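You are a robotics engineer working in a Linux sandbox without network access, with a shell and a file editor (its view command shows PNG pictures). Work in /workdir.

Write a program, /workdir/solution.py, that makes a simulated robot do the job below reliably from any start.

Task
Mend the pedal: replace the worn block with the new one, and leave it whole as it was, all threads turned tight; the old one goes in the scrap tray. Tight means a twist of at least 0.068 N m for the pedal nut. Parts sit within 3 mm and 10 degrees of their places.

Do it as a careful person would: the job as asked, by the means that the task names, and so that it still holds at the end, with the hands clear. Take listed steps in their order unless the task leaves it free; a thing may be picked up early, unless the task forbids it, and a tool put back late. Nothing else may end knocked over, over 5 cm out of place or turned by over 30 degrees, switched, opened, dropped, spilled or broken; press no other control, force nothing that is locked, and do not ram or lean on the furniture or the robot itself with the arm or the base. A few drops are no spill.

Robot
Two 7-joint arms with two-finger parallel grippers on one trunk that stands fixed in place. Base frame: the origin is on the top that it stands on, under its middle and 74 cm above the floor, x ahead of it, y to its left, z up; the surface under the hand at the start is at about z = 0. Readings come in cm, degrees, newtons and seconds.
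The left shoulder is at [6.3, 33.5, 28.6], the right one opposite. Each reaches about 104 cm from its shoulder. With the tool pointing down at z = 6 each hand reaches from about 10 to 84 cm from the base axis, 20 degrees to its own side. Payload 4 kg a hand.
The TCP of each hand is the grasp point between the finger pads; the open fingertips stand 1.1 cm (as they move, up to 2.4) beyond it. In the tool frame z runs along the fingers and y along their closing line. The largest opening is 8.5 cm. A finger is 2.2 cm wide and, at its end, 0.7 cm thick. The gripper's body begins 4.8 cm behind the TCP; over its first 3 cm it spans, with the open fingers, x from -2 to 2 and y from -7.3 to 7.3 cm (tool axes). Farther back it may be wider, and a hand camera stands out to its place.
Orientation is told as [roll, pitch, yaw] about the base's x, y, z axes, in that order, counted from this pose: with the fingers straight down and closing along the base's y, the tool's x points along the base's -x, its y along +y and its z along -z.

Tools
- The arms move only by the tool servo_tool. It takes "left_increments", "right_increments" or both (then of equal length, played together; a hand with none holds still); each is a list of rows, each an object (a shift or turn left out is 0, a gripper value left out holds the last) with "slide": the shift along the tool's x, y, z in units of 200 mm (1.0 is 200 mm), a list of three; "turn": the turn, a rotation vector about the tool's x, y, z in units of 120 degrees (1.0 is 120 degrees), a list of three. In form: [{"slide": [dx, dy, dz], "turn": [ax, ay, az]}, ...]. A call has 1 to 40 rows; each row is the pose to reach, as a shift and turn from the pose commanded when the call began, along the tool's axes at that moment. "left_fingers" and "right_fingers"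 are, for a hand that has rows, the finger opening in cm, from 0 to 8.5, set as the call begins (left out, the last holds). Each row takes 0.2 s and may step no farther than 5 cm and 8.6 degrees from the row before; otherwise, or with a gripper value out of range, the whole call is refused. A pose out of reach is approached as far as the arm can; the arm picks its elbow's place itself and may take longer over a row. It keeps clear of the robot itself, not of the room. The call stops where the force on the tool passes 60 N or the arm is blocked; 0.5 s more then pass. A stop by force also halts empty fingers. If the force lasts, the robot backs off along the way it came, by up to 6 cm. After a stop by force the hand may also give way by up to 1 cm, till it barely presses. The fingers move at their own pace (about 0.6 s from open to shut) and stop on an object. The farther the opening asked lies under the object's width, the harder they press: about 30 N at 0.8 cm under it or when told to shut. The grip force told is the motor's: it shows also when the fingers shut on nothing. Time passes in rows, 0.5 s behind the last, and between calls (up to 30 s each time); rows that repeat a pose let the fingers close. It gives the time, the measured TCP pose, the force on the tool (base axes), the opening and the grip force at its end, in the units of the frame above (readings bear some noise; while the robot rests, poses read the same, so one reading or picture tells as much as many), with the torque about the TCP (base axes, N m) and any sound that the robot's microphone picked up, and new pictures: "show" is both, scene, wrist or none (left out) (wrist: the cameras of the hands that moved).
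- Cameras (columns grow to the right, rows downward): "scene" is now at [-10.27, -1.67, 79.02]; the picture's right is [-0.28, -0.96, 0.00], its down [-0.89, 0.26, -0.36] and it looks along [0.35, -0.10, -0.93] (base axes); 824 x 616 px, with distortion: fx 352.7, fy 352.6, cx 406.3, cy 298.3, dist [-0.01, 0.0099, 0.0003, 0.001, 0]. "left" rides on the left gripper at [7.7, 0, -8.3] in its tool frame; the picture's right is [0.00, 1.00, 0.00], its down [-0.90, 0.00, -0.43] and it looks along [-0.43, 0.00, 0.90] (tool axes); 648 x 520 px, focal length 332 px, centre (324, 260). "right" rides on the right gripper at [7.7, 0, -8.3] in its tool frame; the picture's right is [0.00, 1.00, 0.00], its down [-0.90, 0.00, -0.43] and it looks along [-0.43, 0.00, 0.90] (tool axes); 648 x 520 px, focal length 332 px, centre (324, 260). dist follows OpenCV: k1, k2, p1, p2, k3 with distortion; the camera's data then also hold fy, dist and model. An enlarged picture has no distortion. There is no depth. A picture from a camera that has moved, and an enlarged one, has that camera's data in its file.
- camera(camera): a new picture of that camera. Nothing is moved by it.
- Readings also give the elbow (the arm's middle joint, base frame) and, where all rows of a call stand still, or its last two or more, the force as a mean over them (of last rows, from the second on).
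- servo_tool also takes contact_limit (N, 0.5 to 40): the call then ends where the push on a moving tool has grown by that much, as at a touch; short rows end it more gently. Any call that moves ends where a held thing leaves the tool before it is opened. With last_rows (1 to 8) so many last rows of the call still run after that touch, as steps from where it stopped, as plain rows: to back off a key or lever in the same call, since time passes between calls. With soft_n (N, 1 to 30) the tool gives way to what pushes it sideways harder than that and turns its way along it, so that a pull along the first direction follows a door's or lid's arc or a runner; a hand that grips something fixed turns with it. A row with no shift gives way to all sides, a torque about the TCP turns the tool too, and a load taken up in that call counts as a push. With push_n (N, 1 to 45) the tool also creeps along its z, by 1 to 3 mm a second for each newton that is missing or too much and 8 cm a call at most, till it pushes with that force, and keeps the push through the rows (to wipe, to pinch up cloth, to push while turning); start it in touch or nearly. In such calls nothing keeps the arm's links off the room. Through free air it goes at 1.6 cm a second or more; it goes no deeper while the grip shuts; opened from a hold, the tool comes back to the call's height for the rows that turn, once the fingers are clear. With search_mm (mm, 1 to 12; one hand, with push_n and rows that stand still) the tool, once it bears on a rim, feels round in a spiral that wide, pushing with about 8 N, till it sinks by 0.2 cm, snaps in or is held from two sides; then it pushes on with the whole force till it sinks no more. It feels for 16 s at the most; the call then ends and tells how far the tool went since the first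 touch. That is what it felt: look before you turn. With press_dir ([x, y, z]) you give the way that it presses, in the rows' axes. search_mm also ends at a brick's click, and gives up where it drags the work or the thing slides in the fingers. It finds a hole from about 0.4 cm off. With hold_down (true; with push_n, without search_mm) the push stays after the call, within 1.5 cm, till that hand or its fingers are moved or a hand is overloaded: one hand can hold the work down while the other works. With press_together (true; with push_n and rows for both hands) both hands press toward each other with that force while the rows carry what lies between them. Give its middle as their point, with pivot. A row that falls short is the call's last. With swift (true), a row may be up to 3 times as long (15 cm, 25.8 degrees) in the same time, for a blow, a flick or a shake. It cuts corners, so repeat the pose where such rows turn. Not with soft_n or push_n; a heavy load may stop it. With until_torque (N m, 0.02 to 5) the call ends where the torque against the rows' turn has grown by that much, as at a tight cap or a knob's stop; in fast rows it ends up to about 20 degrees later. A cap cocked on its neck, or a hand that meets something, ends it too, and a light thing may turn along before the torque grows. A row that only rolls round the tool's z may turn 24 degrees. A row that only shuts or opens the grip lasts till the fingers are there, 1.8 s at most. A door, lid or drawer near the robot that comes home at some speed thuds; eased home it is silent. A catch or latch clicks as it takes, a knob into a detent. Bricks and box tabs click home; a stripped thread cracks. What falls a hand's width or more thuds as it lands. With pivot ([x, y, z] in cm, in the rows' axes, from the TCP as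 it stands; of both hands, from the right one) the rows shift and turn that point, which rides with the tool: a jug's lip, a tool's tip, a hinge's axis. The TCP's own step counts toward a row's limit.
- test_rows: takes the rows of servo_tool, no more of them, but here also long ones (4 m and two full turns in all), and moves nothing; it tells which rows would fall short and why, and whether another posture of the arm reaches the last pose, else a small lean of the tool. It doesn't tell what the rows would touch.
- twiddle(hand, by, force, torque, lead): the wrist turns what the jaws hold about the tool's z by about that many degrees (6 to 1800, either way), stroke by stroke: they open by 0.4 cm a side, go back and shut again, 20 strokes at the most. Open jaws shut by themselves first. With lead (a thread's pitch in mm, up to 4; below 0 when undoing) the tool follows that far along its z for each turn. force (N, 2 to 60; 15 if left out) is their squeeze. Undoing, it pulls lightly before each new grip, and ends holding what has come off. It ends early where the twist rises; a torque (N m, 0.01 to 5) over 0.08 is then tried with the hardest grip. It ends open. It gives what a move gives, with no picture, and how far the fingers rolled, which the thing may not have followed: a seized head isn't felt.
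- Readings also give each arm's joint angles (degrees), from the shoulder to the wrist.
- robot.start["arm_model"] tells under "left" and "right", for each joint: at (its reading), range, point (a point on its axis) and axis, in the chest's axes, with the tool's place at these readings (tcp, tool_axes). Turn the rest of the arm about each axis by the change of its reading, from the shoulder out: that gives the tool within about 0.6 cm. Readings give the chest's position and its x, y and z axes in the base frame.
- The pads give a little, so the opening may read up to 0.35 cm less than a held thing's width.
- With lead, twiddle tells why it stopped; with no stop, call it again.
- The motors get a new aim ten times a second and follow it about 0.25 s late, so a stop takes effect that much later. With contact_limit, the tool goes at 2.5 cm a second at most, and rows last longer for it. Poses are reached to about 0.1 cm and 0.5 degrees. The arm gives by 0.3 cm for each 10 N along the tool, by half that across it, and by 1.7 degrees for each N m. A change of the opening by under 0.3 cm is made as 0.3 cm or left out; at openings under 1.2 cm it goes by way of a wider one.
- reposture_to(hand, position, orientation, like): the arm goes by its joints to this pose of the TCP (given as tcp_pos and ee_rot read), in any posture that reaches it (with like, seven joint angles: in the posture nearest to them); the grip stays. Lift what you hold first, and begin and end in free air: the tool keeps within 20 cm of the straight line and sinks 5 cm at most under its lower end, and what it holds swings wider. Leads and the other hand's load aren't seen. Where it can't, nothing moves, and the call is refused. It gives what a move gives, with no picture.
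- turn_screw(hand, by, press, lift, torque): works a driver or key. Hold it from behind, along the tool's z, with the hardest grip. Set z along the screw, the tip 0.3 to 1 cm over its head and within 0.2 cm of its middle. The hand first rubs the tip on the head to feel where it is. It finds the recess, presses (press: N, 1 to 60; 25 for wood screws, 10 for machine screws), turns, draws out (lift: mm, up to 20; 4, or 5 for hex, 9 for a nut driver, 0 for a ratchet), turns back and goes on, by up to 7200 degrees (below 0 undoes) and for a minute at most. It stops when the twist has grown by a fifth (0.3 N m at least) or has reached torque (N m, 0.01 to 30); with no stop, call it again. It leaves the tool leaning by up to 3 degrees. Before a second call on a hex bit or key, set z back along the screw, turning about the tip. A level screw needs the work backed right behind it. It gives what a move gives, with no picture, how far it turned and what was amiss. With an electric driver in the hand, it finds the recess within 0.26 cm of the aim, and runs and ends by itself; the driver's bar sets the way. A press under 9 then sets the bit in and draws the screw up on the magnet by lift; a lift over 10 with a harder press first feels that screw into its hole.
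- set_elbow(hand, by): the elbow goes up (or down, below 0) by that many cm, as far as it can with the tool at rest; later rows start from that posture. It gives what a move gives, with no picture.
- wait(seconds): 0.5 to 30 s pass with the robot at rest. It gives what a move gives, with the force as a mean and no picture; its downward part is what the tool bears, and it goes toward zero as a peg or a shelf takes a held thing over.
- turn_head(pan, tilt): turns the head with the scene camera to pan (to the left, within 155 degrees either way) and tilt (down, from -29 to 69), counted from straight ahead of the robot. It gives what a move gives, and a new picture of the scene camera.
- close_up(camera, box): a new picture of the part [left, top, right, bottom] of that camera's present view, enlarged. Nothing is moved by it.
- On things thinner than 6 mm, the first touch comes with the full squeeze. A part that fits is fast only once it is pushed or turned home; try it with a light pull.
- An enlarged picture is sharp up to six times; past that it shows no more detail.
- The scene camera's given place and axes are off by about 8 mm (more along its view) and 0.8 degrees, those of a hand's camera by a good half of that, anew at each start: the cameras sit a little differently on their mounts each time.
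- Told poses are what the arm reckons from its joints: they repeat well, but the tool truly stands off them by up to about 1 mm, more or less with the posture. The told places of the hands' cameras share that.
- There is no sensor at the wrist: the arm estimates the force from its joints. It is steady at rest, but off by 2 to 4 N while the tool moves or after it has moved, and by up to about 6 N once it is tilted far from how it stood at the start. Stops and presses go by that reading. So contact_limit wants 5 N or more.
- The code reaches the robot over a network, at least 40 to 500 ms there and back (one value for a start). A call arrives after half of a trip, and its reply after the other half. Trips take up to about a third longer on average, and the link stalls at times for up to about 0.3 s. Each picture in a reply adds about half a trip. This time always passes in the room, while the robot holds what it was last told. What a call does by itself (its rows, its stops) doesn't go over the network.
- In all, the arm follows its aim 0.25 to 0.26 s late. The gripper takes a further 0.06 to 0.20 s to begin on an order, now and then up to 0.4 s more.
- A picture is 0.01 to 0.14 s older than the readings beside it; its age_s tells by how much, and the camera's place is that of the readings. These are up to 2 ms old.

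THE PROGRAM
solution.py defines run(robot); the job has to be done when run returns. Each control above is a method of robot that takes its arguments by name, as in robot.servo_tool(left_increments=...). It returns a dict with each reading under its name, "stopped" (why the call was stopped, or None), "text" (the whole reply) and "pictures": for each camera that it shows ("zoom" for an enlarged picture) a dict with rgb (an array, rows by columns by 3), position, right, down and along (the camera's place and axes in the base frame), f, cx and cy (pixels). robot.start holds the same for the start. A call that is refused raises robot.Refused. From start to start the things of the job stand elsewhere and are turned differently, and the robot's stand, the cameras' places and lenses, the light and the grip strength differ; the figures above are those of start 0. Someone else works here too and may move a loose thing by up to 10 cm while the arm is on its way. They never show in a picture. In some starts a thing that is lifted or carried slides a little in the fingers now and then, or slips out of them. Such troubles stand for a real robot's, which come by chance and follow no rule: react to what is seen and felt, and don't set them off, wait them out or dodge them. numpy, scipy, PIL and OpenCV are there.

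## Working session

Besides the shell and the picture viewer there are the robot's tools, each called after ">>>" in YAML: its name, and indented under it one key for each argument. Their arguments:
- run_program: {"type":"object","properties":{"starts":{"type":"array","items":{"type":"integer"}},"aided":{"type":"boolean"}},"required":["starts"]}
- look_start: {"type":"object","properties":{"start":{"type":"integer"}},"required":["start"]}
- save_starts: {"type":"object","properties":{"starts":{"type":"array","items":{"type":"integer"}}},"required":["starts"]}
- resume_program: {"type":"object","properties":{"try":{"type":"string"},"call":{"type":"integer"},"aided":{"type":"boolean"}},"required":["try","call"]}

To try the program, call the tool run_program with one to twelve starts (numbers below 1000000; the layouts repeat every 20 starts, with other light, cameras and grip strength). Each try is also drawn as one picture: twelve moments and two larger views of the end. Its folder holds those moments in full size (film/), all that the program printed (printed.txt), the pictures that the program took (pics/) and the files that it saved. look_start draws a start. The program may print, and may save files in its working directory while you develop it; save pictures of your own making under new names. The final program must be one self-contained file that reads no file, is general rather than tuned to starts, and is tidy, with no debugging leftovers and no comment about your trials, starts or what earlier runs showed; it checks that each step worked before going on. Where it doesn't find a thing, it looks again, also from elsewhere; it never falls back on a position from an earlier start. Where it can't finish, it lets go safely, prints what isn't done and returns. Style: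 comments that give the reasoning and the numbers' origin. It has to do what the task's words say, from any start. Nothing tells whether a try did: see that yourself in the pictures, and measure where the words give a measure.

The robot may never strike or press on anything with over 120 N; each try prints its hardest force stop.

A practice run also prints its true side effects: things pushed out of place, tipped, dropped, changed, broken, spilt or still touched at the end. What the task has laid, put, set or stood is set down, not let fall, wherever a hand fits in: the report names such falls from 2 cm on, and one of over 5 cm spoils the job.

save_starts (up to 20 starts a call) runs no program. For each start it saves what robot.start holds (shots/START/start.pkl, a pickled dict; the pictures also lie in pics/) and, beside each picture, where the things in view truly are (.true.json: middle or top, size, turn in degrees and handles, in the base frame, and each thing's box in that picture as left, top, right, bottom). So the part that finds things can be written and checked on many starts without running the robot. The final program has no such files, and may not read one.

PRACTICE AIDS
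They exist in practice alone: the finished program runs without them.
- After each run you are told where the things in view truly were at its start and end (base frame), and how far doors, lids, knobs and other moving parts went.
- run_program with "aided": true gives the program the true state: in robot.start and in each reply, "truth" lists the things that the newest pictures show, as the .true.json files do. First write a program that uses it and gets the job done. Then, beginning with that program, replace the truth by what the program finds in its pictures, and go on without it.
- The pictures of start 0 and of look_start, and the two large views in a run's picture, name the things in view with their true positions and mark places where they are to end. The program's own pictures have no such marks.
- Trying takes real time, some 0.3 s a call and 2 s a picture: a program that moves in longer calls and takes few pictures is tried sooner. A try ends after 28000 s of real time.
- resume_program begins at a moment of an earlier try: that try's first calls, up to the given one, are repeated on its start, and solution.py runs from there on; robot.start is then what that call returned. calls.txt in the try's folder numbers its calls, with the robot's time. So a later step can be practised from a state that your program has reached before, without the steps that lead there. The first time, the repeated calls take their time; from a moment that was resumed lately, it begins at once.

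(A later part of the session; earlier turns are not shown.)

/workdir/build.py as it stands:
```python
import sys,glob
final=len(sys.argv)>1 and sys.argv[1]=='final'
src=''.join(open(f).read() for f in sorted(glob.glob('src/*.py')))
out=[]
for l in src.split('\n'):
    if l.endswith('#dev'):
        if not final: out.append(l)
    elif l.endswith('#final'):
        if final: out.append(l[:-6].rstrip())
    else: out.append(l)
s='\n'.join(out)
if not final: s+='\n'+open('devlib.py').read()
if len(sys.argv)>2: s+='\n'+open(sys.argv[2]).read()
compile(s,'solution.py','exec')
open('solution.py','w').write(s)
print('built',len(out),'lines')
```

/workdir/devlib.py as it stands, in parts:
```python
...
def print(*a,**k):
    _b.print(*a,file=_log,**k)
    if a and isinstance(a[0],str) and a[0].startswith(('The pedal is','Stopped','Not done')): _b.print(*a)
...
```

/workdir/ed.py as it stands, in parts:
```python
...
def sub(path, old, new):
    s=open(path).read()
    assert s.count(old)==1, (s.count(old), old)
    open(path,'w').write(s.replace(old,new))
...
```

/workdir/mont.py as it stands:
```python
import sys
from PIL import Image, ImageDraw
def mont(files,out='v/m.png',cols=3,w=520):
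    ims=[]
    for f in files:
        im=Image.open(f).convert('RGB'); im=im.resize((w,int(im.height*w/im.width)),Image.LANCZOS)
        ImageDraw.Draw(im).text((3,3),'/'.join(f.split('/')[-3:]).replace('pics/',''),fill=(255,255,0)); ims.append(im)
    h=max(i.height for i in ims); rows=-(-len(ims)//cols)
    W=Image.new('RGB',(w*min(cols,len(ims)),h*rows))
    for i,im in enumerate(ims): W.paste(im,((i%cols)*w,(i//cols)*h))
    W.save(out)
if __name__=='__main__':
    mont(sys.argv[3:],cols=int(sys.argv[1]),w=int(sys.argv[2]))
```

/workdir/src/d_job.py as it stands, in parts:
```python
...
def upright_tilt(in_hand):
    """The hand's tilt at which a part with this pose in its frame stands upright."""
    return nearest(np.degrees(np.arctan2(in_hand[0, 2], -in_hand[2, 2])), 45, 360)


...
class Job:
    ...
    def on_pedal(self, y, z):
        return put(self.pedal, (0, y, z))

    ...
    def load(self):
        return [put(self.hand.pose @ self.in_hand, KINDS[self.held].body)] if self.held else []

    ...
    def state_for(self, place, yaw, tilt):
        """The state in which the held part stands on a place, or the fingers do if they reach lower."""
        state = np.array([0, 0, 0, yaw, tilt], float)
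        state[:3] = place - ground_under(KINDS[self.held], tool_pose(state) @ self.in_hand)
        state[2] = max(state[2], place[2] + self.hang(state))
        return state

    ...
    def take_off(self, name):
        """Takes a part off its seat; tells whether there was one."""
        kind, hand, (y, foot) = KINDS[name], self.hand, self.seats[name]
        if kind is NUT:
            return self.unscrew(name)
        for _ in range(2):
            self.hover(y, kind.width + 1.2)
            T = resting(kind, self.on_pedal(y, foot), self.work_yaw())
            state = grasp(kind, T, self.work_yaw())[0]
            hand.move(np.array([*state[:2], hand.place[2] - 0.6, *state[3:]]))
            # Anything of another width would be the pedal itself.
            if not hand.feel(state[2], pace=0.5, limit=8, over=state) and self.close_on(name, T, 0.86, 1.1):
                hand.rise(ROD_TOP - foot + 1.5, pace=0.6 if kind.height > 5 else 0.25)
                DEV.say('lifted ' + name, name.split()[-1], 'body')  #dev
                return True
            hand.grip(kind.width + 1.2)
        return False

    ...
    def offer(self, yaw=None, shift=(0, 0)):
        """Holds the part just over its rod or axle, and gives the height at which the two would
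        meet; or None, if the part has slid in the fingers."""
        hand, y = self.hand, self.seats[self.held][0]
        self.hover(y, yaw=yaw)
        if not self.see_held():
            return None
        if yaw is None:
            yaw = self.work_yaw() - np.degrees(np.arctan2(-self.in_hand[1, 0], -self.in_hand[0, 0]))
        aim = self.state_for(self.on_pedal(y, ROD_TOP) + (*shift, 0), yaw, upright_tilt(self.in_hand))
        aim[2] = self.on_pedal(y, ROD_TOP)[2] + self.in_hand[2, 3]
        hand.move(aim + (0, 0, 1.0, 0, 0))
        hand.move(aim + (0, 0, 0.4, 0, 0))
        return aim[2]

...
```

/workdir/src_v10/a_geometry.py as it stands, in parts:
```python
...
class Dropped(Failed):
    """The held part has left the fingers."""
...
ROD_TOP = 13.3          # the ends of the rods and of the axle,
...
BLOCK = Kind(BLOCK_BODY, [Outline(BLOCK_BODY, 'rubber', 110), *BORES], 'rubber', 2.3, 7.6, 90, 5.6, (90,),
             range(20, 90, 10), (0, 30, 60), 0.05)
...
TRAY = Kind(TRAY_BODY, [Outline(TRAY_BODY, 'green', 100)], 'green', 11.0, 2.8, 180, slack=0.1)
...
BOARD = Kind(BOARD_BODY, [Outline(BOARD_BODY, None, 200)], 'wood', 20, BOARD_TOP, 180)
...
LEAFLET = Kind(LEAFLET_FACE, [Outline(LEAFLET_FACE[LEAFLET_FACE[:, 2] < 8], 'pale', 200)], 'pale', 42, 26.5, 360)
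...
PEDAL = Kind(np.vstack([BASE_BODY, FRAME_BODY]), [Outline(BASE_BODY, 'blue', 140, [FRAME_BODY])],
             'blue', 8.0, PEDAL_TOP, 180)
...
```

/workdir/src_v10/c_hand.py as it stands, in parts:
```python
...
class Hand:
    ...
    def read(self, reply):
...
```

```bash
cd /workdir && python3 - <<'E'
from ed import *
sub(D,'''        aim = self.state_for(self.on_pedal(y, ROD_TOP) + (*shift, 0), yaw, upright_tilt(self.in_hand))
''','''        lean = upright_tilt(self.in_hand)       # the camera's errors alone can account for 1.5 degrees
        aim = self.state_for(self.on_pedal(y, ROD_TOP) + (*shift, 0), yaw, lean * (abs(lean) > 1.5))
''')
sub(D,'''        for _ in range(2):
            if hand.place[2] - home > leeway:
                # The holes''','''        for _ in range(3 if kind is BLOCK else 2):
            if hand.width < 0.86 * kind.width:  # the fingers have closed on the axle instead
                raise Dropped(f'the {name} slipped out of the fingers')
            if hand.place[2] - home > leeway:
                # The holes''')
E
sed -n '/def slide_on/,/def start_thread/p' src/d_job.py
```

```text
    def slide_on(self):
        """Puts the held part on its seat and lets go; tells whether it went home."""
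        hand, name, kind = self.hand, self.held, KINDS[self.held]
        top = self.offer()
        if top is None:
            return False
        # The long block may slide in the fingers on its way down, but nothing can stop it half way.
        home, leeway = top - ROD_TOP + self.seats[name][1], 0.7 if kind is BLOCK else 0.3
        hand.heard = ''
        hand.feel(home - 0.5)
        DEV.say('lowered %s: over home %.2f' % (name, hand.place[2] - home), name.split()[-1], 'body')  #dev
        for _ in range(3 if kind is BLOCK else 2):
            if hand.width < 0.86 * kind.width:  # the fingers have closed on the axle instead
                raise Dropped(f'the {name} slipped out of the fingers')
            if hand.place[2] - home > leeway:
                # The holes have little play, and rubber doesn't slide down a chamfer by itself.
                # Once the part is on the rod, feeling round would only drag the pedal.
                search = {'search_mm': 4} if top - hand.place[2] < 1 else {}
                hand.play([((0, 0, 0), (0, 0, 0))] * 2, push_n=6 if search else 10, press_dir=hand.down(), **search)
                DEV.say('searched %s: over home %.2f' % (name, hand.place[2] - home), name.split()[-1], 'body')  #dev
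                hand.feel(home - 0.5)
        DEV.say('seated %s: over home %.2f' % (name, hand.place[2] - home), name.split()[-1], 'body')  #dev
        if abs(hand.place[2] - home) > leeway:
            hand.rise(top + 1.5 - hand.place[2], pace=0.4)
            return False
        self.release()
        self.seated.add(name)
        hand.rise(3, pace=1)
        if kind is CAP:
            # It snaps in at 12 to 14 N.  Held by its sides it would slide in the fingers first.
            self.touch_top(0, PEDAL_TOP, limit=18)
            return 'snap' in hand.heard
        return True

    def start_thread(self):
```

```bash
cd /workdir && sed -i 's/# the fingers have closed on the axle instead/# they have closed on the rod or the axle instead/' src/d_job.py && python3 - <<'E'
import glob,re,collections,numpy as np
q=collections.defaultdict(list)
for f in glob.glob('runs/0[4-6]*_start*/log.txt'):
    for m in re.finditer(r'fit#\d+ (BOARD|LEAFLET|TRAY|PEDAL) q (\S+) seen (\S+)',open(f).read()): q[m[1]].append((float(m[2]),float(m[3]),f[5:17]))
for k,v in q.items():
    v.sort();print(k,len(v),np.percentile([a[0] for a in v],[0,1,5,25,50]),v[:6])
E
grep -h 'touched top' runs/06*/log.txt | sed 's/.*error \([-0-9.]*\):.*/\1/' | sort -n | awk '{a[NR]=$1}END{print NR,a[1],a[2],a[3],a[4],a[int(NR/2)],a[NR-3],a[NR-2],a[NR-1],a[NR]}'
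```

```text
BOARD 105 [0.83   0.8304 0.852  0.92   0.94  ] [(0.83, 0.61, '060_start143'), (0.83, 0.62, '056_start13/'), (0.84, 0.61, '045_start13/'), (0.85, 0.61, '044_start13/'), (0.85, 0.62, '057_start2/l'), (0.85, 0.62, '059_start113')]
LEAFLET 105 [0.13   0.2828 0.38   0.45   0.47  ] [(0.13, 0.78, '053_start10/'), (0.28, 1.0, '054_start12/'), (0.35, 1.0, '059_start113'), (0.38, 1.0, '044_start13/'), (0.38, 1.0, '045_start13/'), (0.38, 1.0, '048_start13/')]
TRAY 801 [0.2  0.65 0.83 0.91 0.95] [(0.2, 1.0, '045_start8/l'), (0.23, 1.0, '045_start8/l'), (0.39, 1.0, '046_start8/l'), (0.55, 0.75, '046_start8/l'), (0.56, 0.81, '045_start8/l'), (0.6, 0.12, '048_start2/l')]
PEDAL 1145 [0.79 0.83 0.86 0.97 1.  ] [(0.79, 0.5, '047_start111'), (0.79, 0.51, '047_start115'), (0.79, 0.51, '061_start157'), (0.8, 0.5, '047_start116'), (0.8, 0.5, '061_start156'), (0.81, 0.5, '060_start144')]
92 -0.13 -0.13 -0.12 -0.12 -0.07 0.06 0.07 0.07 0.07
```

```bash
cd /workdir && python3 mont.py 2 600 runs/053_start10/f*LEAFLET.jpg runs/054_start12/f*LEAFLET.jpg; grep -h LEAFLET runs/053_start10/log.txt runs/054_start12/log.txt runs/061*/log.txt | cut -c1-90
```

```text
      fit#22 LEAFLET q 0.13 seen 0.78 at [3.275e+01 2.250e+00 3.000e-02] yaw -15.0 tilt 0.
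      fit#19 LEAFLET q 0.28 seen 1.00 at [4.56e+01 3.64e+00 3.00e-02] yaw 8.8 tilt 0.0
      fit#21 LEAFLET q 0.51 seen 0.96 at [45.62  3.63  0.05] yaw 8.9 tilt 0.0
      fit#22 LEAFLET q 0.40 seen 1.00 at [41.55  2.86  0.07] yaw -1.7 tilt 0.0
      fit#22 LEAFLET q 0.49 seen 0.95 at [40.99  9.77  0.07] yaw -7.7 tilt 0.0
      fit#20 LEAFLET q 0.45 seen 1.00 at [4.233e+01 8.050e+00 3.000e-02] yaw 0.9 tilt 0.0
      fit#22 LEAFLET q 0.47 seen 1.00 at [38.73 -5.87  0.06] yaw 0.4 tilt 0.0
      fit#21 LEAFLET q 0.40 seen 1.00 at [ 4.611e+01 -6.260e+00  2.000e-02] yaw 0.1 tilt 0
      fit#22 LEAFLET q 0.47 seen 1.00 at [ 3.844e+01  9.170e+00 -2.000e-02] yaw -6.2 tilt 
      fit#22 LEAFLET q 0.45 seen 1.00 at [39.96  9.7   0.04] yaw 0.6 tilt 0.0
      fit#21 LEAFLET q 0.49 seen 0.94 at [3.941e+01 1.297e+01 3.000e-02] yaw -8.4 tilt 0.0
      fit#21 LEAFLET q 0.47 seen 1.00 at [4.396e+01 1.044e+01 1.000e-02] yaw -9.3 tilt 0.0
      fit#22 LEAFLET q 0.47 seen 1.00 at [39.48  5.43  0.05] yaw -0.5 tilt 0.0
```

View /workdir/v/m.png

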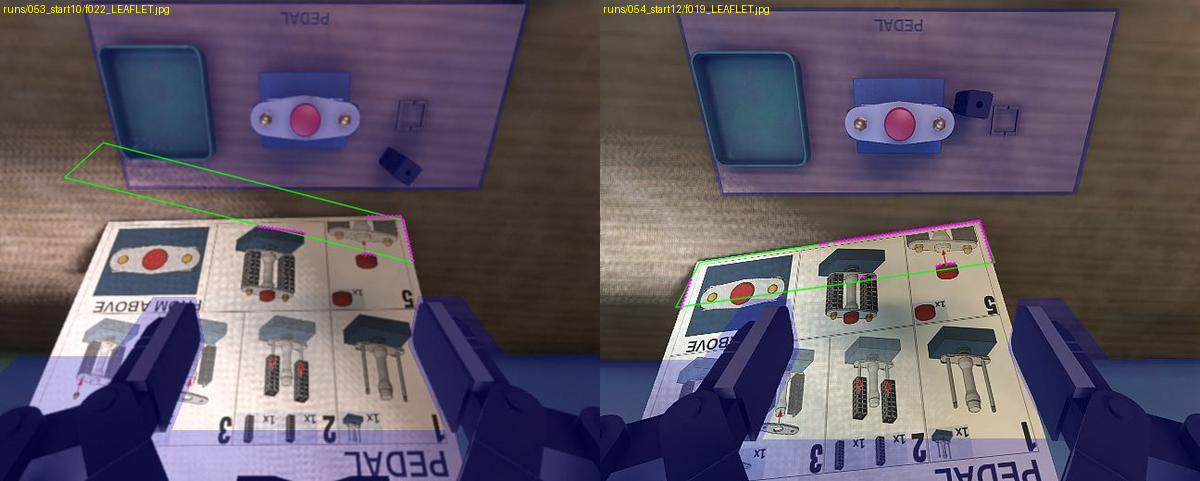

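```bash
cd /workdir && python3 build.py final && grep -c 'DEV\|#dev\|#final' solution.py; awk 'length>120' solution.py | wc -l; grep -n 'print(' solution.py; python3 -m pyflakes solution.py 2>&1 | head; cp solution.py final_v2.py
```

```text
built 1775 lines
0
0
1768:        print('The pedal is mended.')
1770:        print(f'Stopped: {failure}.')
1771:        print('Not done:', *[f'{step.__name__} the {name},' for step, name in job.to_do], 'the last check.')
python3.13: No module named pyflakes
```

>>> run_program:
  starts: [200,201,202,203,204,205,206,207,208,209,210,211]

```text
start 200: the program ran to its end; ended at 946 s after 453 calls; force stops 0; side effects: none; picture: runs/062_start200/film.png
truly, at the start (base frame, cm): rubber block middle [23.5, 11.3, 9.4], turned -90.0 degrees; new block middle [31.2, 9.4, 4.7], turned -78.0 degrees; end plate middle [23.5, 8.0, 13.3], turned -90.0 degrees; pedal nut middle [23.5, 11.3, 14.0], turned -90.0 degrees; pedal nut middle [23.5, 4.7, 14.0], turned -90.0 degrees; pedal cap middle [23.5, 8.0, 14.2], turned -90.0 degrees; worn block middle [23.5, 4.7, 9.4], turned -90.0 degrees; ped scrap top [23.0, -8.5, 1.3], turned -90.0 degrees; pedal leaflet middle [51.1, 2.3, 13.3], turned -91.0 degrees; scrap tray middle [23.0, -8.5, 2.3], turned -90.0 degrees; pedal body middle [23.5, 8.0, 7.5], turned -90.0 degrees; pedal board middle [23.0, 8.0, 0.8], turned -90.0 degrees
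truly, at the end (base frame, cm): rubber block middle [23.7, 11.3, 9.4], turned -90.0 degrees; new block middle [23.7, 4.7, 9.4], turned 0.0 degrees; end plate middle [23.7, 8.0, 13.3], turned -90.0 degrees; pedal nut middle [23.7, 11.3, 14.0], turned -112.0 degrees; pedal nut middle [23.7, 4.7, 14.0], turned 156.0 degrees; pedal cap middle [23.7, 8.0, 14.2], turned -118.0 degrees; worn block middle [23.1, -8.4, 5.1], turned -90.0 degrees; ped scrap top [23.1, -8.5, 1.3], turned -90.0 degrees; pedal body middle [23.7, 8.0, 7.5], turned -90.0 degrees; pedal leaflet middle [51.1, 2.3, 13.3], turned -91.0 degrees; pedal board middle [23.1, 8.0, 0.8], turned -90.0 degrees; scrap tray middle [23.1, -8.5, 2.3], turned -90.0 degrees
The pedal is mended.

start 201: the program ran to its end; ended at 999 s after 457 calls; force stops 0; side effects: none; picture: runs/062_start201/film.png
truly, at the start (base frame, cm): rubber block middle [23.5, 16.3, 9.4], turned -90.0 degrees; new block middle [23.5, 21.4, 4.7], turned 31.0 degrees; end plate middle [23.5, 13.0, 13.3], turned -90.0 degrees; pedal nut middle [23.5, 16.3, 14.0], turned -90.0 degrees; pedal nut middle [23.5, 9.7, 14.0], turned -90.0 degrees; pedal cap middle [23.5, 13.0, 14.2], turned -90.0 degrees; worn block middle [23.5, 9.7, 9.4], turned -90.0 degrees; ped scrap top [23.0, -3.5, 1.3], turned -90.0 degrees; pedal leaflet middle [48.8, 11.6, 13.3], turned -98.0 degrees; pedal body middle [23.5, 13.0, 7.5], turned -90.0 degrees; scrap tray middle [23.0, -3.5, 2.3], turned -90.0 degrees; pedal board middle [23.0, 13.0, 0.8], turned -90.0 degrees
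truly, at the end (base frame, cm): rubber block middle [23.8, 16.5, 9.4], turned -90.0 degrees; new block middle [23.8, 9.9, 9.4], turned 2.0 degrees; end plate middle [23.8, 13.2, 13.3], turned -90.0 degrees; pedal nut middle [23.8, 16.5, 14.0], turned -103.0 degrees; pedal nut middle [23.8, 9.9, 14.0], turned -57.0 degrees; pedal cap middle [23.8, 13.2, 14.2], turned -90.0 degrees; worn block middle [23.2, -3.4, 5.1], turned -90.0 degrees; ped scrap top [23.1, -3.4, 1.3], turned -90.0 degrees; pedal body middle [23.8, 13.2, 7.5], turned -90.0 degrees; pedal leaflet middle [48.8, 11.6, 13.3], turned -98.0 degrees; pedal board middle [23.1, 13.1, 0.8], turned -90.0 degrees; scrap tray middle [23.1, -3.4, 2.3], turned -90.0 degrees
The pedal is mended.

start 202: the program ran to its end; ended at 1038 s after 492 calls; force stops 0; side effects: none; picture: runs/062_start202/film.png
truly, at the start (base frame, cm): rubber block middle [28.5, 6.3, 9.4], turned -90.0 degrees; new block middle [35.2, 3.7, 4.7], turned 100.0 degrees; end plate middle [28.5, 3.0, 13.3], turned -90.0 degrees; pedal nut middle [28.5, 6.3, 14.0], turned -90.0 degrees; pedal nut middle [28.5, -0.3, 14.0], turned -90.0 degrees; pedal cap middle [28.5, 3.0, 14.2], turned -90.0 degrees; worn block middle [28.5, -0.3, 9.4], turned -90.0 degrees; ped scrap top [28.0, -13.5, 1.3], turned -90.0 degrees; pedal leaflet middle [53.2, 8.8, 13.3], turned -100.0 degrees; scrap tray middle [28.0, -13.5, 2.3], turned -90.0 degrees; pedal body middle [28.5, 3.0, 7.5], turned -90.0 degrees; pedal board middle [28.0, 3.0, 0.8], turned -90.0 degrees
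truly, at the end (base frame, cm): rubber block middle [28.5, 6.2, 9.4], turned -90.0 degrees; new block middle [28.5, -0.3, 9.4], turned 180.0 degrees; end plate middle [28.5, 2.9, 13.3], turned -90.0 degrees; pedal nut middle [28.5, 6.2, 14.0], turned -7.0 degrees; pedal nut middle [28.5, -0.4, 14.0], turned 149.0 degrees; pedal cap middle [28.5, 2.9, 14.2], turned 106.0 degrees; worn block middle [28.0, -13.5, 5.1], turned -180.0 degrees; ped scrap top [28.0, -13.5, 1.3], turned -90.0 degrees; pedal body middle [28.5, 2.9, 7.5], turned -90.0 degrees; pedal leaflet middle [53.2, 8.8, 13.3], turned -100.0 degrees; pedal board middle [28.0, 3.0, 0.8], turned -90.0 degrees; scrap tray middle [28.0, -13.5, 2.3], turned -90.0 degrees
The pedal is mended.

start 203: the program ran to its end; ended at 990 s after 474 calls; force stops 0; side effects: none; picture: runs/062_start203/film.png
truly, at the start (base frame, cm): rubber block middle [23.5, 11.3, 9.4], turned -90.0 degrees; new block middle [21.2, 27.8, 4.7], turned -34.0 degrees; end plate middle [23.5, 8.0, 13.3], turned -90.0 degrees; pedal nut middle [23.5, 11.3, 14.0], turned -90.0 degrees; pedal nut middle [23.5, 4.7, 14.0], turned -90.0 degrees; pedal cap middle [23.5, 8.0, 14.2], turned -90.0 degrees; worn block middle [23.5, 4.7, 9.4], turned -90.0 degrees; ped scrap top [23.0, -8.5, 1.3], turned -90.0 degrees; pedal leaflet middle [48.8, 5.2, 13.3], turned -91.0 degrees; scrap tray middle [23.0, -8.5, 2.3], turned -90.0 degrees; pedal body middle [23.5, 8.0, 7.5], turned -90.0 degrees; pedal board middle [23.0, 8.0, 0.8], turned -90.0 degrees
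truly, at the end (base frame, cm): rubber block middle [23.6, 11.3, 9.4], turned -90.0 degrees; new block middle [23.6, 4.7, 9.4], turned 0.0 degrees; end plate middle [23.7, 8.0, 13.3], turned -90.0 degrees; pedal nut middle [23.7, 11.3, 14.0], turned 78.0 degrees; pedal nut middle [23.6, 4.7, 14.0], turned -15.0 degrees; pedal cap middle [23.6, 8.0, 14.2], turned -150.0 degrees; worn block middle [23.0, -8.6, 5.1], turned -90.0 degrees; ped scrap top [23.1, -8.5, 1.3], turned -90.0 degrees; pedal body middle [23.6, 8.0, 7.5], turned -90.0 degrees; pedal leaflet middle [48.8, 5.2, 13.3], turned -91.0 degrees; pedal board middle [23.1, 8.0, 0.8], turned -90.0 degrees; scrap tray middle [23.1, -8.5, 2.3], turned -90.0 degrees
The pedal is mended.

start 204: the program ran to its end; ended at 1027 s after 452 calls; force stops 0; side effects: none; picture: runs/062_start204/film.png
truly, at the start (base frame, cm): rubber block middle [23.5, 11.3, 9.4], turned -90.0 degrees; new block middle [22.9, 30.8, 4.7], turned 140.0 degrees; end plate middle [23.5, 8.0, 13.3], turned -90.0 degrees; pedal nut middle [23.5, 11.3, 14.0], turned -90.0 degrees; pedal nut middle [23.5, 4.7, 14.0], turned -90.0 degrees; pedal cap middle [23.5, 8.0, 14.2], turned -90.0 degrees; worn block middle [23.5, 4.7, 9.4], turned -90.0 degrees; ped scrap top [23.0, -8.5, 1.3], turned -90.0 degrees; pedal leaflet middle [45.6, 16.1, 13.3], turned -92.0 degrees; scrap tray middle [23.0, -8.5, 2.3], turned -90.0 degrees; pedal body middle [23.5, 8.0, 7.5], turned -90.0 degrees; pedal board middle [23.0, 8.0, 0.8], turned -90.0 degrees
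truly, at the end (base frame, cm): rubber block middle [23.6, 11.2, 9.4], turned -91.0 degrees; new block middle [23.5, 4.6, 9.4], turned 179.0 degrees; end plate middle [23.6, 7.9, 13.3], turned -91.0 degrees; pedal nut middle [23.6, 11.1, 14.0], turned 58.0 degrees; pedal nut middle [23.5, 4.5, 14.0], turned 154.0 degrees; pedal cap middle [23.5, 7.8, 14.2], turned -96.0 degrees; worn block middle [23.1, -8.5, 5.1], turned -90.0 degrees; ped scrap top [23.0, -8.5, 1.3], turned -90.0 degrees; pedal leaflet middle [45.6, 16.1, 13.3], turned -92.0 degrees; pedal body middle [23.5, 7.8, 7.5], turned -91.0 degrees; pedal board middle [23.0, 8.0, 0.8], turned -90.0 degrees; scrap tray middle [23.0, -8.5, 2.3], turned -90.0 degrees
The pedal is mended.

start 205: the program ran to its end; ended at 1065 s after 463 calls; force stops 0; side effects: none; picture: runs/062_start205/film.png
truly, at the start (base frame, cm): rubber block middle [28.5, 11.3, 9.4], turned -90.0 degrees; new block middle [34.3, 16.7, 4.7], turned 158.0 degrees; end plate middle [28.5, 8.0, 13.3], turned -90.0 degrees; pedal nut middle [28.5, 11.3, 14.0], turned -90.0 degrees; pedal nut middle [28.5, 4.7, 14.0], turned -90.0 degrees; pedal cap middle [28.5, 8.0, 14.2], turned -90.0 degrees; worn block middle [28.5, 4.7, 9.4], turned -90.0 degrees; ped scrap top [28.0, -8.5, 1.3], turned -90.0 degrees; pedal leaflet middle [53.2, 6.0, 13.3], turned -87.0 degrees; pedal body middle [28.5, 8.0, 7.5], turned -90.0 degrees; scrap tray middle [28.0, -8.5, 2.3], turned -90.0 degrees; pedal board middle [28.0, 8.0, 0.8], turned -90.0 degrees
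truly, at the end (base frame, cm): rubber block middle [28.5, 11.5, 9.4], turned -90.0 degrees; new block middle [28.6, 4.9, 9.4], turned -180.0 degrees; end plate middle [28.5, 8.2, 13.3], turned -90.0 degrees; pedal nut middle [28.5, 11.5, 14.0], turned -44.0 degrees; pedal nut middle [28.6, 4.9, 14.0], turned 51.0 degrees; pedal cap middle [28.5, 8.2, 14.2], turned -104.0 degrees; worn block middle [28.0, -8.4, 5.1], turned -90.0 degrees; ped scrap top [28.0, -8.4, 1.3], turned -90.0 degrees; pedal body middle [28.5, 8.2, 7.5], turned -90.0 degrees; pedal leaflet middle [53.2, 6.0, 13.3], turned -87.0 degrees; pedal board middle [28.0, 8.1, 0.8], turned -90.0 degrees; scrap tray middle [28.0, -8.4, 2.3], turned -90.0 degrees
The pedal is mended.

start 206: the program ran to its end; ended at 1079 s after 465 calls; force stops 0; side effects: none; picture: runs/062_start206/film.png
truly, at the start (base frame, cm): rubber block middle [18.5, 1.3, 9.4], turned -90.0 degrees; new block middle [23.3, 18.4, 4.7], turned -88.0 degrees; end plate middle [18.5, -2.0, 13.3], turned -90.0 degrees; pedal nut middle [18.5, 1.3, 14.0], turned -90.0 degrees; pedal nut middle [18.5, -5.3, 14.0], turned -90.0 degrees; pedal cap middle [18.5, -2.0, 14.2], turned -90.0 degrees; worn block middle [18.5, -5.3, 9.4], turned -90.0 degrees; ped scrap top [18.0, -18.5, 1.3], turned -90.0 degrees; pedal leaflet middle [39.9, 5.6, 13.3], turned -91.0 degrees; scrap tray middle [18.0, -18.5, 2.3], turned -90.0 degrees
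truly, at the end (base frame, cm): rubber block middle [18.4, 1.4, 9.4], turned -90.0 degrees; new block middle [18.4, -5.2, 9.4], turned -90.0 degrees; end plate middle [18.4, -1.9, 13.3], turned -90.0 degrees; pedal nut middle [18.4, 1.4, 14.0], turned -45.0 degrees; pedal nut middle [18.4, -5.2, 14.0], turned -155.0 degrees; pedal cap middle [18.4, -1.9, 14.2], turned 180.0 degrees; worn block middle [20.5, -15.4, 5.1], turned -91.0 degrees; ped scrap top [17.9, -18.5, 1.3], turned -90.0 degrees; pedal leaflet middle [39.9, 5.6, 13.3], turned -91.0 degrees; pedal body middle [18.4, -1.9, 7.5], turned -90.0 degrees; pedal board middle [17.9, -2.0, 0.8], turned -90.0 degrees; scrap tray middle [17.9, -18.5, 2.3], turned -90.0 degrees
The pedal is mended.

start 207: the program ran to its end; ended at 1039 s after 452 calls; force stops 0; side effects: none; picture: runs/062_start207/film.png
truly, at the start (base frame, cm): rubber block middle [23.5, 21.3, 9.4], turned -90.0 degrees; new block middle [24.5, 9.9, 4.7], turned -1.0 degrees; end plate middle [23.5, 18.0, 13.3], turned -90.0 degrees; pedal nut middle [23.5, 21.3, 14.0], turned -90.0 degrees; pedal nut middle [23.5, 14.7, 14.0], turned -90.0 degrees; pedal cap middle [23.5, 18.0, 14.2], turned -90.0 degrees; worn block middle [23.5, 14.7, 9.4], turned -90.0 degrees; ped scrap top [23.0, 1.5, 1.3], turned -90.0 degrees; pedal leaflet middle [47.0, 8.5, 13.3], turned -92.0 degrees; scrap tray middle [23.0, 1.5, 2.3], turned -90.0 degrees; pedal body middle [23.5, 18.0, 7.5], turned -90.0 degrees; pedal board middle [23.0, 18.0, 0.8], turned -90.0 degrees
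truly, at the end (base frame, cm): rubber block middle [23.6, 20.9, 9.4], turned -90.0 degrees; new block middle [23.6, 14.3, 9.4], turned 0.0 degrees; end plate middle [23.6, 17.6, 13.3], turned -90.0 degrees; pedal nut middle [23.6, 20.9, 14.0], turned -117.0 degrees; pedal nut middle [23.6, 14.3, 14.0], turned -114.0 degrees; pedal cap middle [23.6, 17.6, 14.2], turned -166.0 degrees; worn block middle [23.1, 1.5, 5.1], turned -90.0 degrees; ped scrap top [23.0, 1.4, 1.3], turned -90.0 degrees; pedal body middle [23.6, 17.6, 7.5], turned -90.0 degrees; pedal leaflet middle [47.0, 8.5, 13.3], turned -92.0 degrees; pedal board middle [23.0, 17.9, 0.8], turned -90.0 degrees; scrap tray middle [23.0, 1.4, 2.3], turned -90.0 degrees
The pedal is mended.

start 208: the program ran to its end; ended at 985 s after 445 calls; force stops 0; side effects: none; picture: runs/062_start208/film.png
truly, at the start (base frame, cm): rubber block middle [33.5, 6.3, 9.4], turned -90.0 degrees; new block middle [38.7, 19.0, 4.7], turned 76.0 degrees; end plate middle [33.5, 3.0, 13.3], turned -90.0 degrees; pedal nut middle [33.5, 6.3, 14.0], turned -90.0 degrees; pedal nut middle [33.5, -0.3, 14.0], turned -90.0 degrees; pedal cap middle [33.5, 3.0, 14.2], turned -90.0 degrees; worn block middle [33.5, -0.3, 9.4], turned -90.0 degrees; ped scrap top [33.0, -13.5, 1.3], turned -90.0 degrees; pedal body middle [33.5, 3.0, 7.5], turned -90.0 degrees; pedal leaflet middle [56.0, 8.9, 13.3], turned -94.0 degrees; pedal board middle [33.0, 3.0, 0.8], turned -90.0 degrees; scrap tray middle [33.0, -13.5, 2.3], turned -90.0 degrees
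truly, at the end (base frame, cm): rubber block middle [33.6, 6.4, 9.4], turned -90.0 degrees; new block middle [33.6, -0.3, 9.4], turned 90.0 degrees; end plate middle [33.6, 3.1, 13.3], turned -90.0 degrees; pedal nut middle [33.6, 6.4, 14.0], turned 102.0 degrees; pedal nut middle [33.6, -0.2, 14.0], turned 77.0 degrees; pedal cap middle [33.6, 3.1, 14.2], turned -79.0 degrees; worn block middle [33.1, -13.4, 5.1], turned -180.0 degrees; ped scrap top [33.0, -13.5, 1.3], turned -90.0 degrees; pedal leaflet middle [56.0, 8.9, 13.3], turned -94.0 degrees; pedal body middle [33.6, 3.1, 7.5], turned -90.0 degrees; pedal board middle [33.0, 3.0, 0.8], turned -90.0 degrees; scrap tray middle [33.0, -13.5, 2.3], turned -90.0 degrees
The pedal is mended.

start 209: the program ran to its end; ended at 964 s after 457 calls; force stops 0; side effects: none; picture: runs/062_start209/film.png
truly, at the start (base frame, cm): rubber block middle [28.5, 11.3, 9.4], turned -90.0 degrees; new block middle [34.4, 27.3, 4.7], turned -92.0 degrees; end plate middle [28.5, 8.0, 13.3], turned -90.0 degrees; pedal nut middle [28.5, 11.3, 14.0], turned -90.0 degrees; pedal nut middle [28.5, 4.7, 14.0], turned -90.0 degrees; pedal cap middle [28.5, 8.0, 14.2], turned -90.0 degrees; worn block middle [28.5, 4.7, 9.4], turned -90.0 degrees; ped scrap top [28.0, -8.5, 1.3], turned -90.0 degrees; pedal leaflet middle [54.4, 5.4, 13.3], turned -100.0 degrees; scrap tray middle [28.0, -8.5, 2.3], turned -90.0 degrees; pedal body middle [28.5, 8.0, 7.5], turned -90.0 degrees; pedal board middle [28.0, 8.0, 0.8], turned -90.0 degrees
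truly, at the end (base frame, cm): rubber block middle [28.7, 11.5, 9.4], turned -90.0 degrees; new block middle [28.6, 4.9, 9.4], turned -91.0 degrees; end plate middle [28.7, 8.2, 13.3], turned -90.0 degrees; pedal nut middle [28.7, 11.4, 14.0], turned 69.0 degrees; pedal nut middle [28.7, 4.8, 14.0], turned 52.0 degrees; pedal cap middle [28.7, 8.1, 14.2], turned -90.0 degrees; worn block middle [28.1, -8.3, 5.1], turned -90.0 degrees; ped scrap top [28.1, -8.4, 1.3], turned -90.0 degrees; pedal body middle [28.7, 8.1, 7.5], turned -90.0 degrees; pedal leaflet middle [54.4, 5.4, 13.3], turned -100.0 degrees; pedal board middle [28.1, 8.1, 0.8], turned -90.0 degrees; scrap tray middle [28.1, -8.4, 2.3], turned -90.0 degrees
The pedal is mended.

start 210: the program ran to its end; ended at 1142 s after 480 calls; force stops 0; side effects: none; picture: runs/062_start210/film.png
truly, at the start (base frame, cm): rubber block middle [23.5, 11.3, 9.4], turned -90.0 degrees; new block middle [29.2, 19.1, 4.7], turned -31.0 degrees; end plate middle [23.5, 8.0, 13.3], turned -90.0 degrees; pedal nut middle [23.5, 11.3, 14.0], turned -90.0 degrees; pedal nut middle [23.5, 4.7, 14.0], turned -90.0 degrees; pedal cap middle [23.5, 8.0, 14.2], turned -90.0 degrees; worn block middle [23.5, 4.7, 9.4], turned -90.0 degrees; ped scrap top [23.0, -8.5, 1.3], turned -90.0 degrees; pedal leaflet middle [47.5, 1.2, 13.3], turned -88.0 degrees; scrap tray middle [23.0, -8.5, 2.3], turned -90.0 degrees; pedal body middle [23.5, 8.0, 7.5], turned -90.0 degrees; pedal board middle [23.0, 8.0, 0.8], turned -90.0 degrees
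truly, at the end (base frame, cm): rubber block middle [23.4, 11.2, 9.4], turned -90.0 degrees; new block middle [23.4, 4.5, 9.4], turned 0.0 degrees; end plate middle [23.4, 7.8, 13.3], turned -90.0 degrees; pedal nut middle [23.4, 11.1, 14.0], turned 71.0 degrees; pedal nut middle [23.4, 4.5, 14.0], turned 55.0 degrees; pedal cap middle [23.4, 7.8, 14.2], turned -37.0 degrees; worn block middle [23.0, -8.6, 5.1], turned -90.0 degrees; ped scrap top [23.0, -8.6, 1.3], turned -90.0 degrees; pedal body middle [23.4, 7.8, 7.5], turned -90.0 degrees; pedal leaflet middle [47.5, 1.2, 13.3], turned -88.0 degrees; pedal board middle [23.0, 7.9, 0.8], turned -90.0 degrees; scrap tray middle [23.0, -8.6, 2.3], turned -90.0 degrees
The pedal is mended.

start 211: the program ran to its end; ended at 982 s after 453 calls; force stops 0; side effects: none; picture: runs/062_start211/film.png
truly, at the start (base frame, cm): rubber block middle [23.5, 11.3, 9.4], turned -90.0 degrees; new block middle [31.2, 17.9, 4.7], turned 37.0 degrees; end plate middle [23.5, 8.0, 13.3], turned -90.0 degrees; pedal nut middle [23.5, 11.3, 14.0], turned -90.0 degrees; pedal nut middle [23.5, 4.7, 14.0], turned -90.0 degrees; pedal cap middle [23.5, 8.0, 14.2], turned -90.0 degrees; worn block middle [23.5, 4.7, 9.4], turned -90.0 degrees; ped scrap top [23.0, -8.5, 1.3], turned -90.0 degrees; pedal leaflet middle [51.1, 3.3, 13.3], turned -86.0 degrees; scrap tray middle [23.0, -8.5, 2.3], turned -90.0 degrees; pedal body middle [23.5, 8.0, 7.5], turned -90.0 degrees; pedal board middle [23.0, 8.0, 0.8], turned -90.0 degrees
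truly, at the end (base frame, cm): rubber block middle [23.7, 11.4, 9.4], turned -90.0 degrees; new block middle [23.7, 4.8, 9.4], turned 90.0 degrees; end plate middle [23.7, 8.1, 13.3], turned -90.0 degrees; pedal nut middle [23.7, 11.3, 14.0], turned 10.0 degrees; pedal nut middle [23.7, 4.7, 14.0], turned 51.0 degrees; pedal cap middle [23.7, 8.0, 14.2], turned -105.0 degrees; worn block middle [23.1, -8.3, 5.1], turned -90.0 degrees; ped scrap top [23.1, -8.5, 1.3], turned -90.0 degrees; pedal body middle [23.7, 8.0, 7.5], turned -90.0 degrees; pedal leaflet middle [51.1, 3.3, 13.3], turned -86.0 degrees; pedal board middle [23.1, 8.0, 0.8], turned -90.0 degrees; scrap tray middle [23.1, -8.5, 2.3], turned -90.0 degrees
The pedal is mended.
```

```bash
cd /workdir && python3 - <<'E'
import json,glob
f=sorted(glob.glob('shots/*/pics/*scene*.true.json')+glob.glob('shots/*/*scene*.true.json'))[0]
d=json.load(open(f));d=d if isinstance(d,list) else d.get('things',d)
for t in d:
    if 'block' in t['name'] or 'plate' in t['name']: print(t)
E
for d in runs/062_start*; do echo "${d#runs/} twiddles $(grep -c twiddle $d/calls.txt) calls $(wc -l < $d/calls.txt) $(cat $d/printed.txt | tr '\n' ' ')"; done; ls runs/062_start210 runs/062_start210/film
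```

```text
{'name': 'rubber block', 'centre': [23.5, 11.3, 9.4], 'size': [2.4, 2.4, 7.6], 'yaw': -90.0, 'tilt': 0, 'foot_top_z': [5.6, 13.2], 'box': [294, 282, 317, 304]}
{'name': 'new block', 'centre': [31.2, 9.4, 4.7], 'size': [2.4, 2.4, 7.6], 'yaw': -78.0, 'tilt': 0, 'foot_top_z': [0.9, 8.5], 'box': [302, 255, 321, 274]}
{'name': 'end plate', 'centre': [23.5, 8.0, 13.3], 'size': [9.2, 3.4, 0.3], 'yaw': -90.0, 'tilt': 0, 'foot_top_z': [13.2, 13.5], 'box': [294, 270, 338, 291]}
{'name': 'worn block', 'centre': [23.5, 4.7, 9.4], 'size': [2.4, 2.4, 7.6], 'yaw': -90.0, 'tilt': 0, 'foot_top_z': [5.6, 13.2], 'box': [329, 270, 345, 296]}
062_start200 twiddles 2 calls 453 The pedal is mended. 
062_start201 twiddles 2 calls 457 The pedal is mended. 
062_start202 twiddles 2 calls 492 The pedal is mended. 
062_start203 twiddles 3 calls 474 The pedal is mended. 
062_start204 twiddles 2 calls 452 The pedal is mended. 
062_start205 twiddles 2 calls 463 The pedal is mended. 
062_start206 twiddles 2 calls 465 The pedal is mended. 
062_start207 twiddles 2 calls 452 The pedal is mended. 
062_start208 twiddles 2 calls 445 The pedal is mended. 
062_start209 twiddles 2 calls 457 The pedal is mended. 
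062_start210 twiddles 2 calls 480 The pedal is mended. 
062_start211 twiddles 2 calls 453 The pedal is mended. 
runs/062_start210:
calls.txt
film
film.png
pics
printed.txt
solution.py

runs/062_start210/film:
00_0s.png
01_38s.png
02_76s.png
03_124s.png
04_176s.png
05_253s.png
06_409s.png
07_570s.png
08_743s.png
09_871s.png
10_1027s.png
11_1142s.png
```

View /workdir/runs/062_start206/film.png

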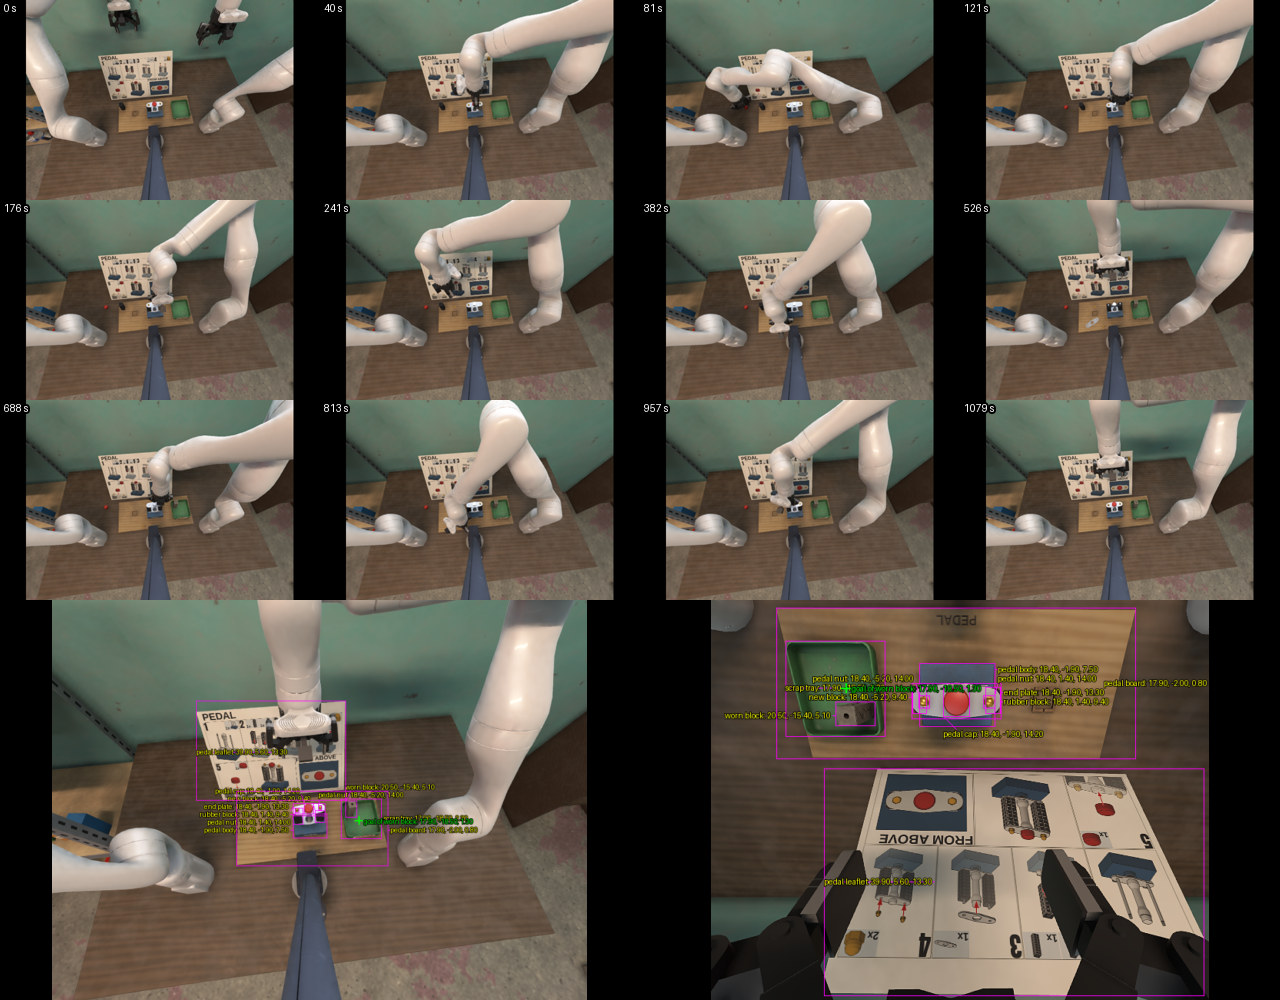

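```bash
cd /workdir && python3 - <<'E'
import json,glob
f=sorted(glob.glob('shots/*/pics/*scene*.true.json')+glob.glob('shots/*/*scene*.true.json'))[0]
d=json.load(open(f));d=d if isinstance(d,list) else d.get('things',d)
for t in d:
    if 'scrap' in t['name']: print(t)
E
```

```text
{'name': 'ped scrap', 'top': [23.0, -8.5, 1.3], 'size': [10.4, 11.4], 'yaw': -90.0}
{'name': 'scrap tray', 'centre': [23.0, -8.5, 2.3], 'size': [11.0, 12.0, 2.8], 'yaw': -90.0, 'tilt': 0, 'foot_top_z': [0.9, 3.7], 'box': [368, 253, 425, 311]}
```

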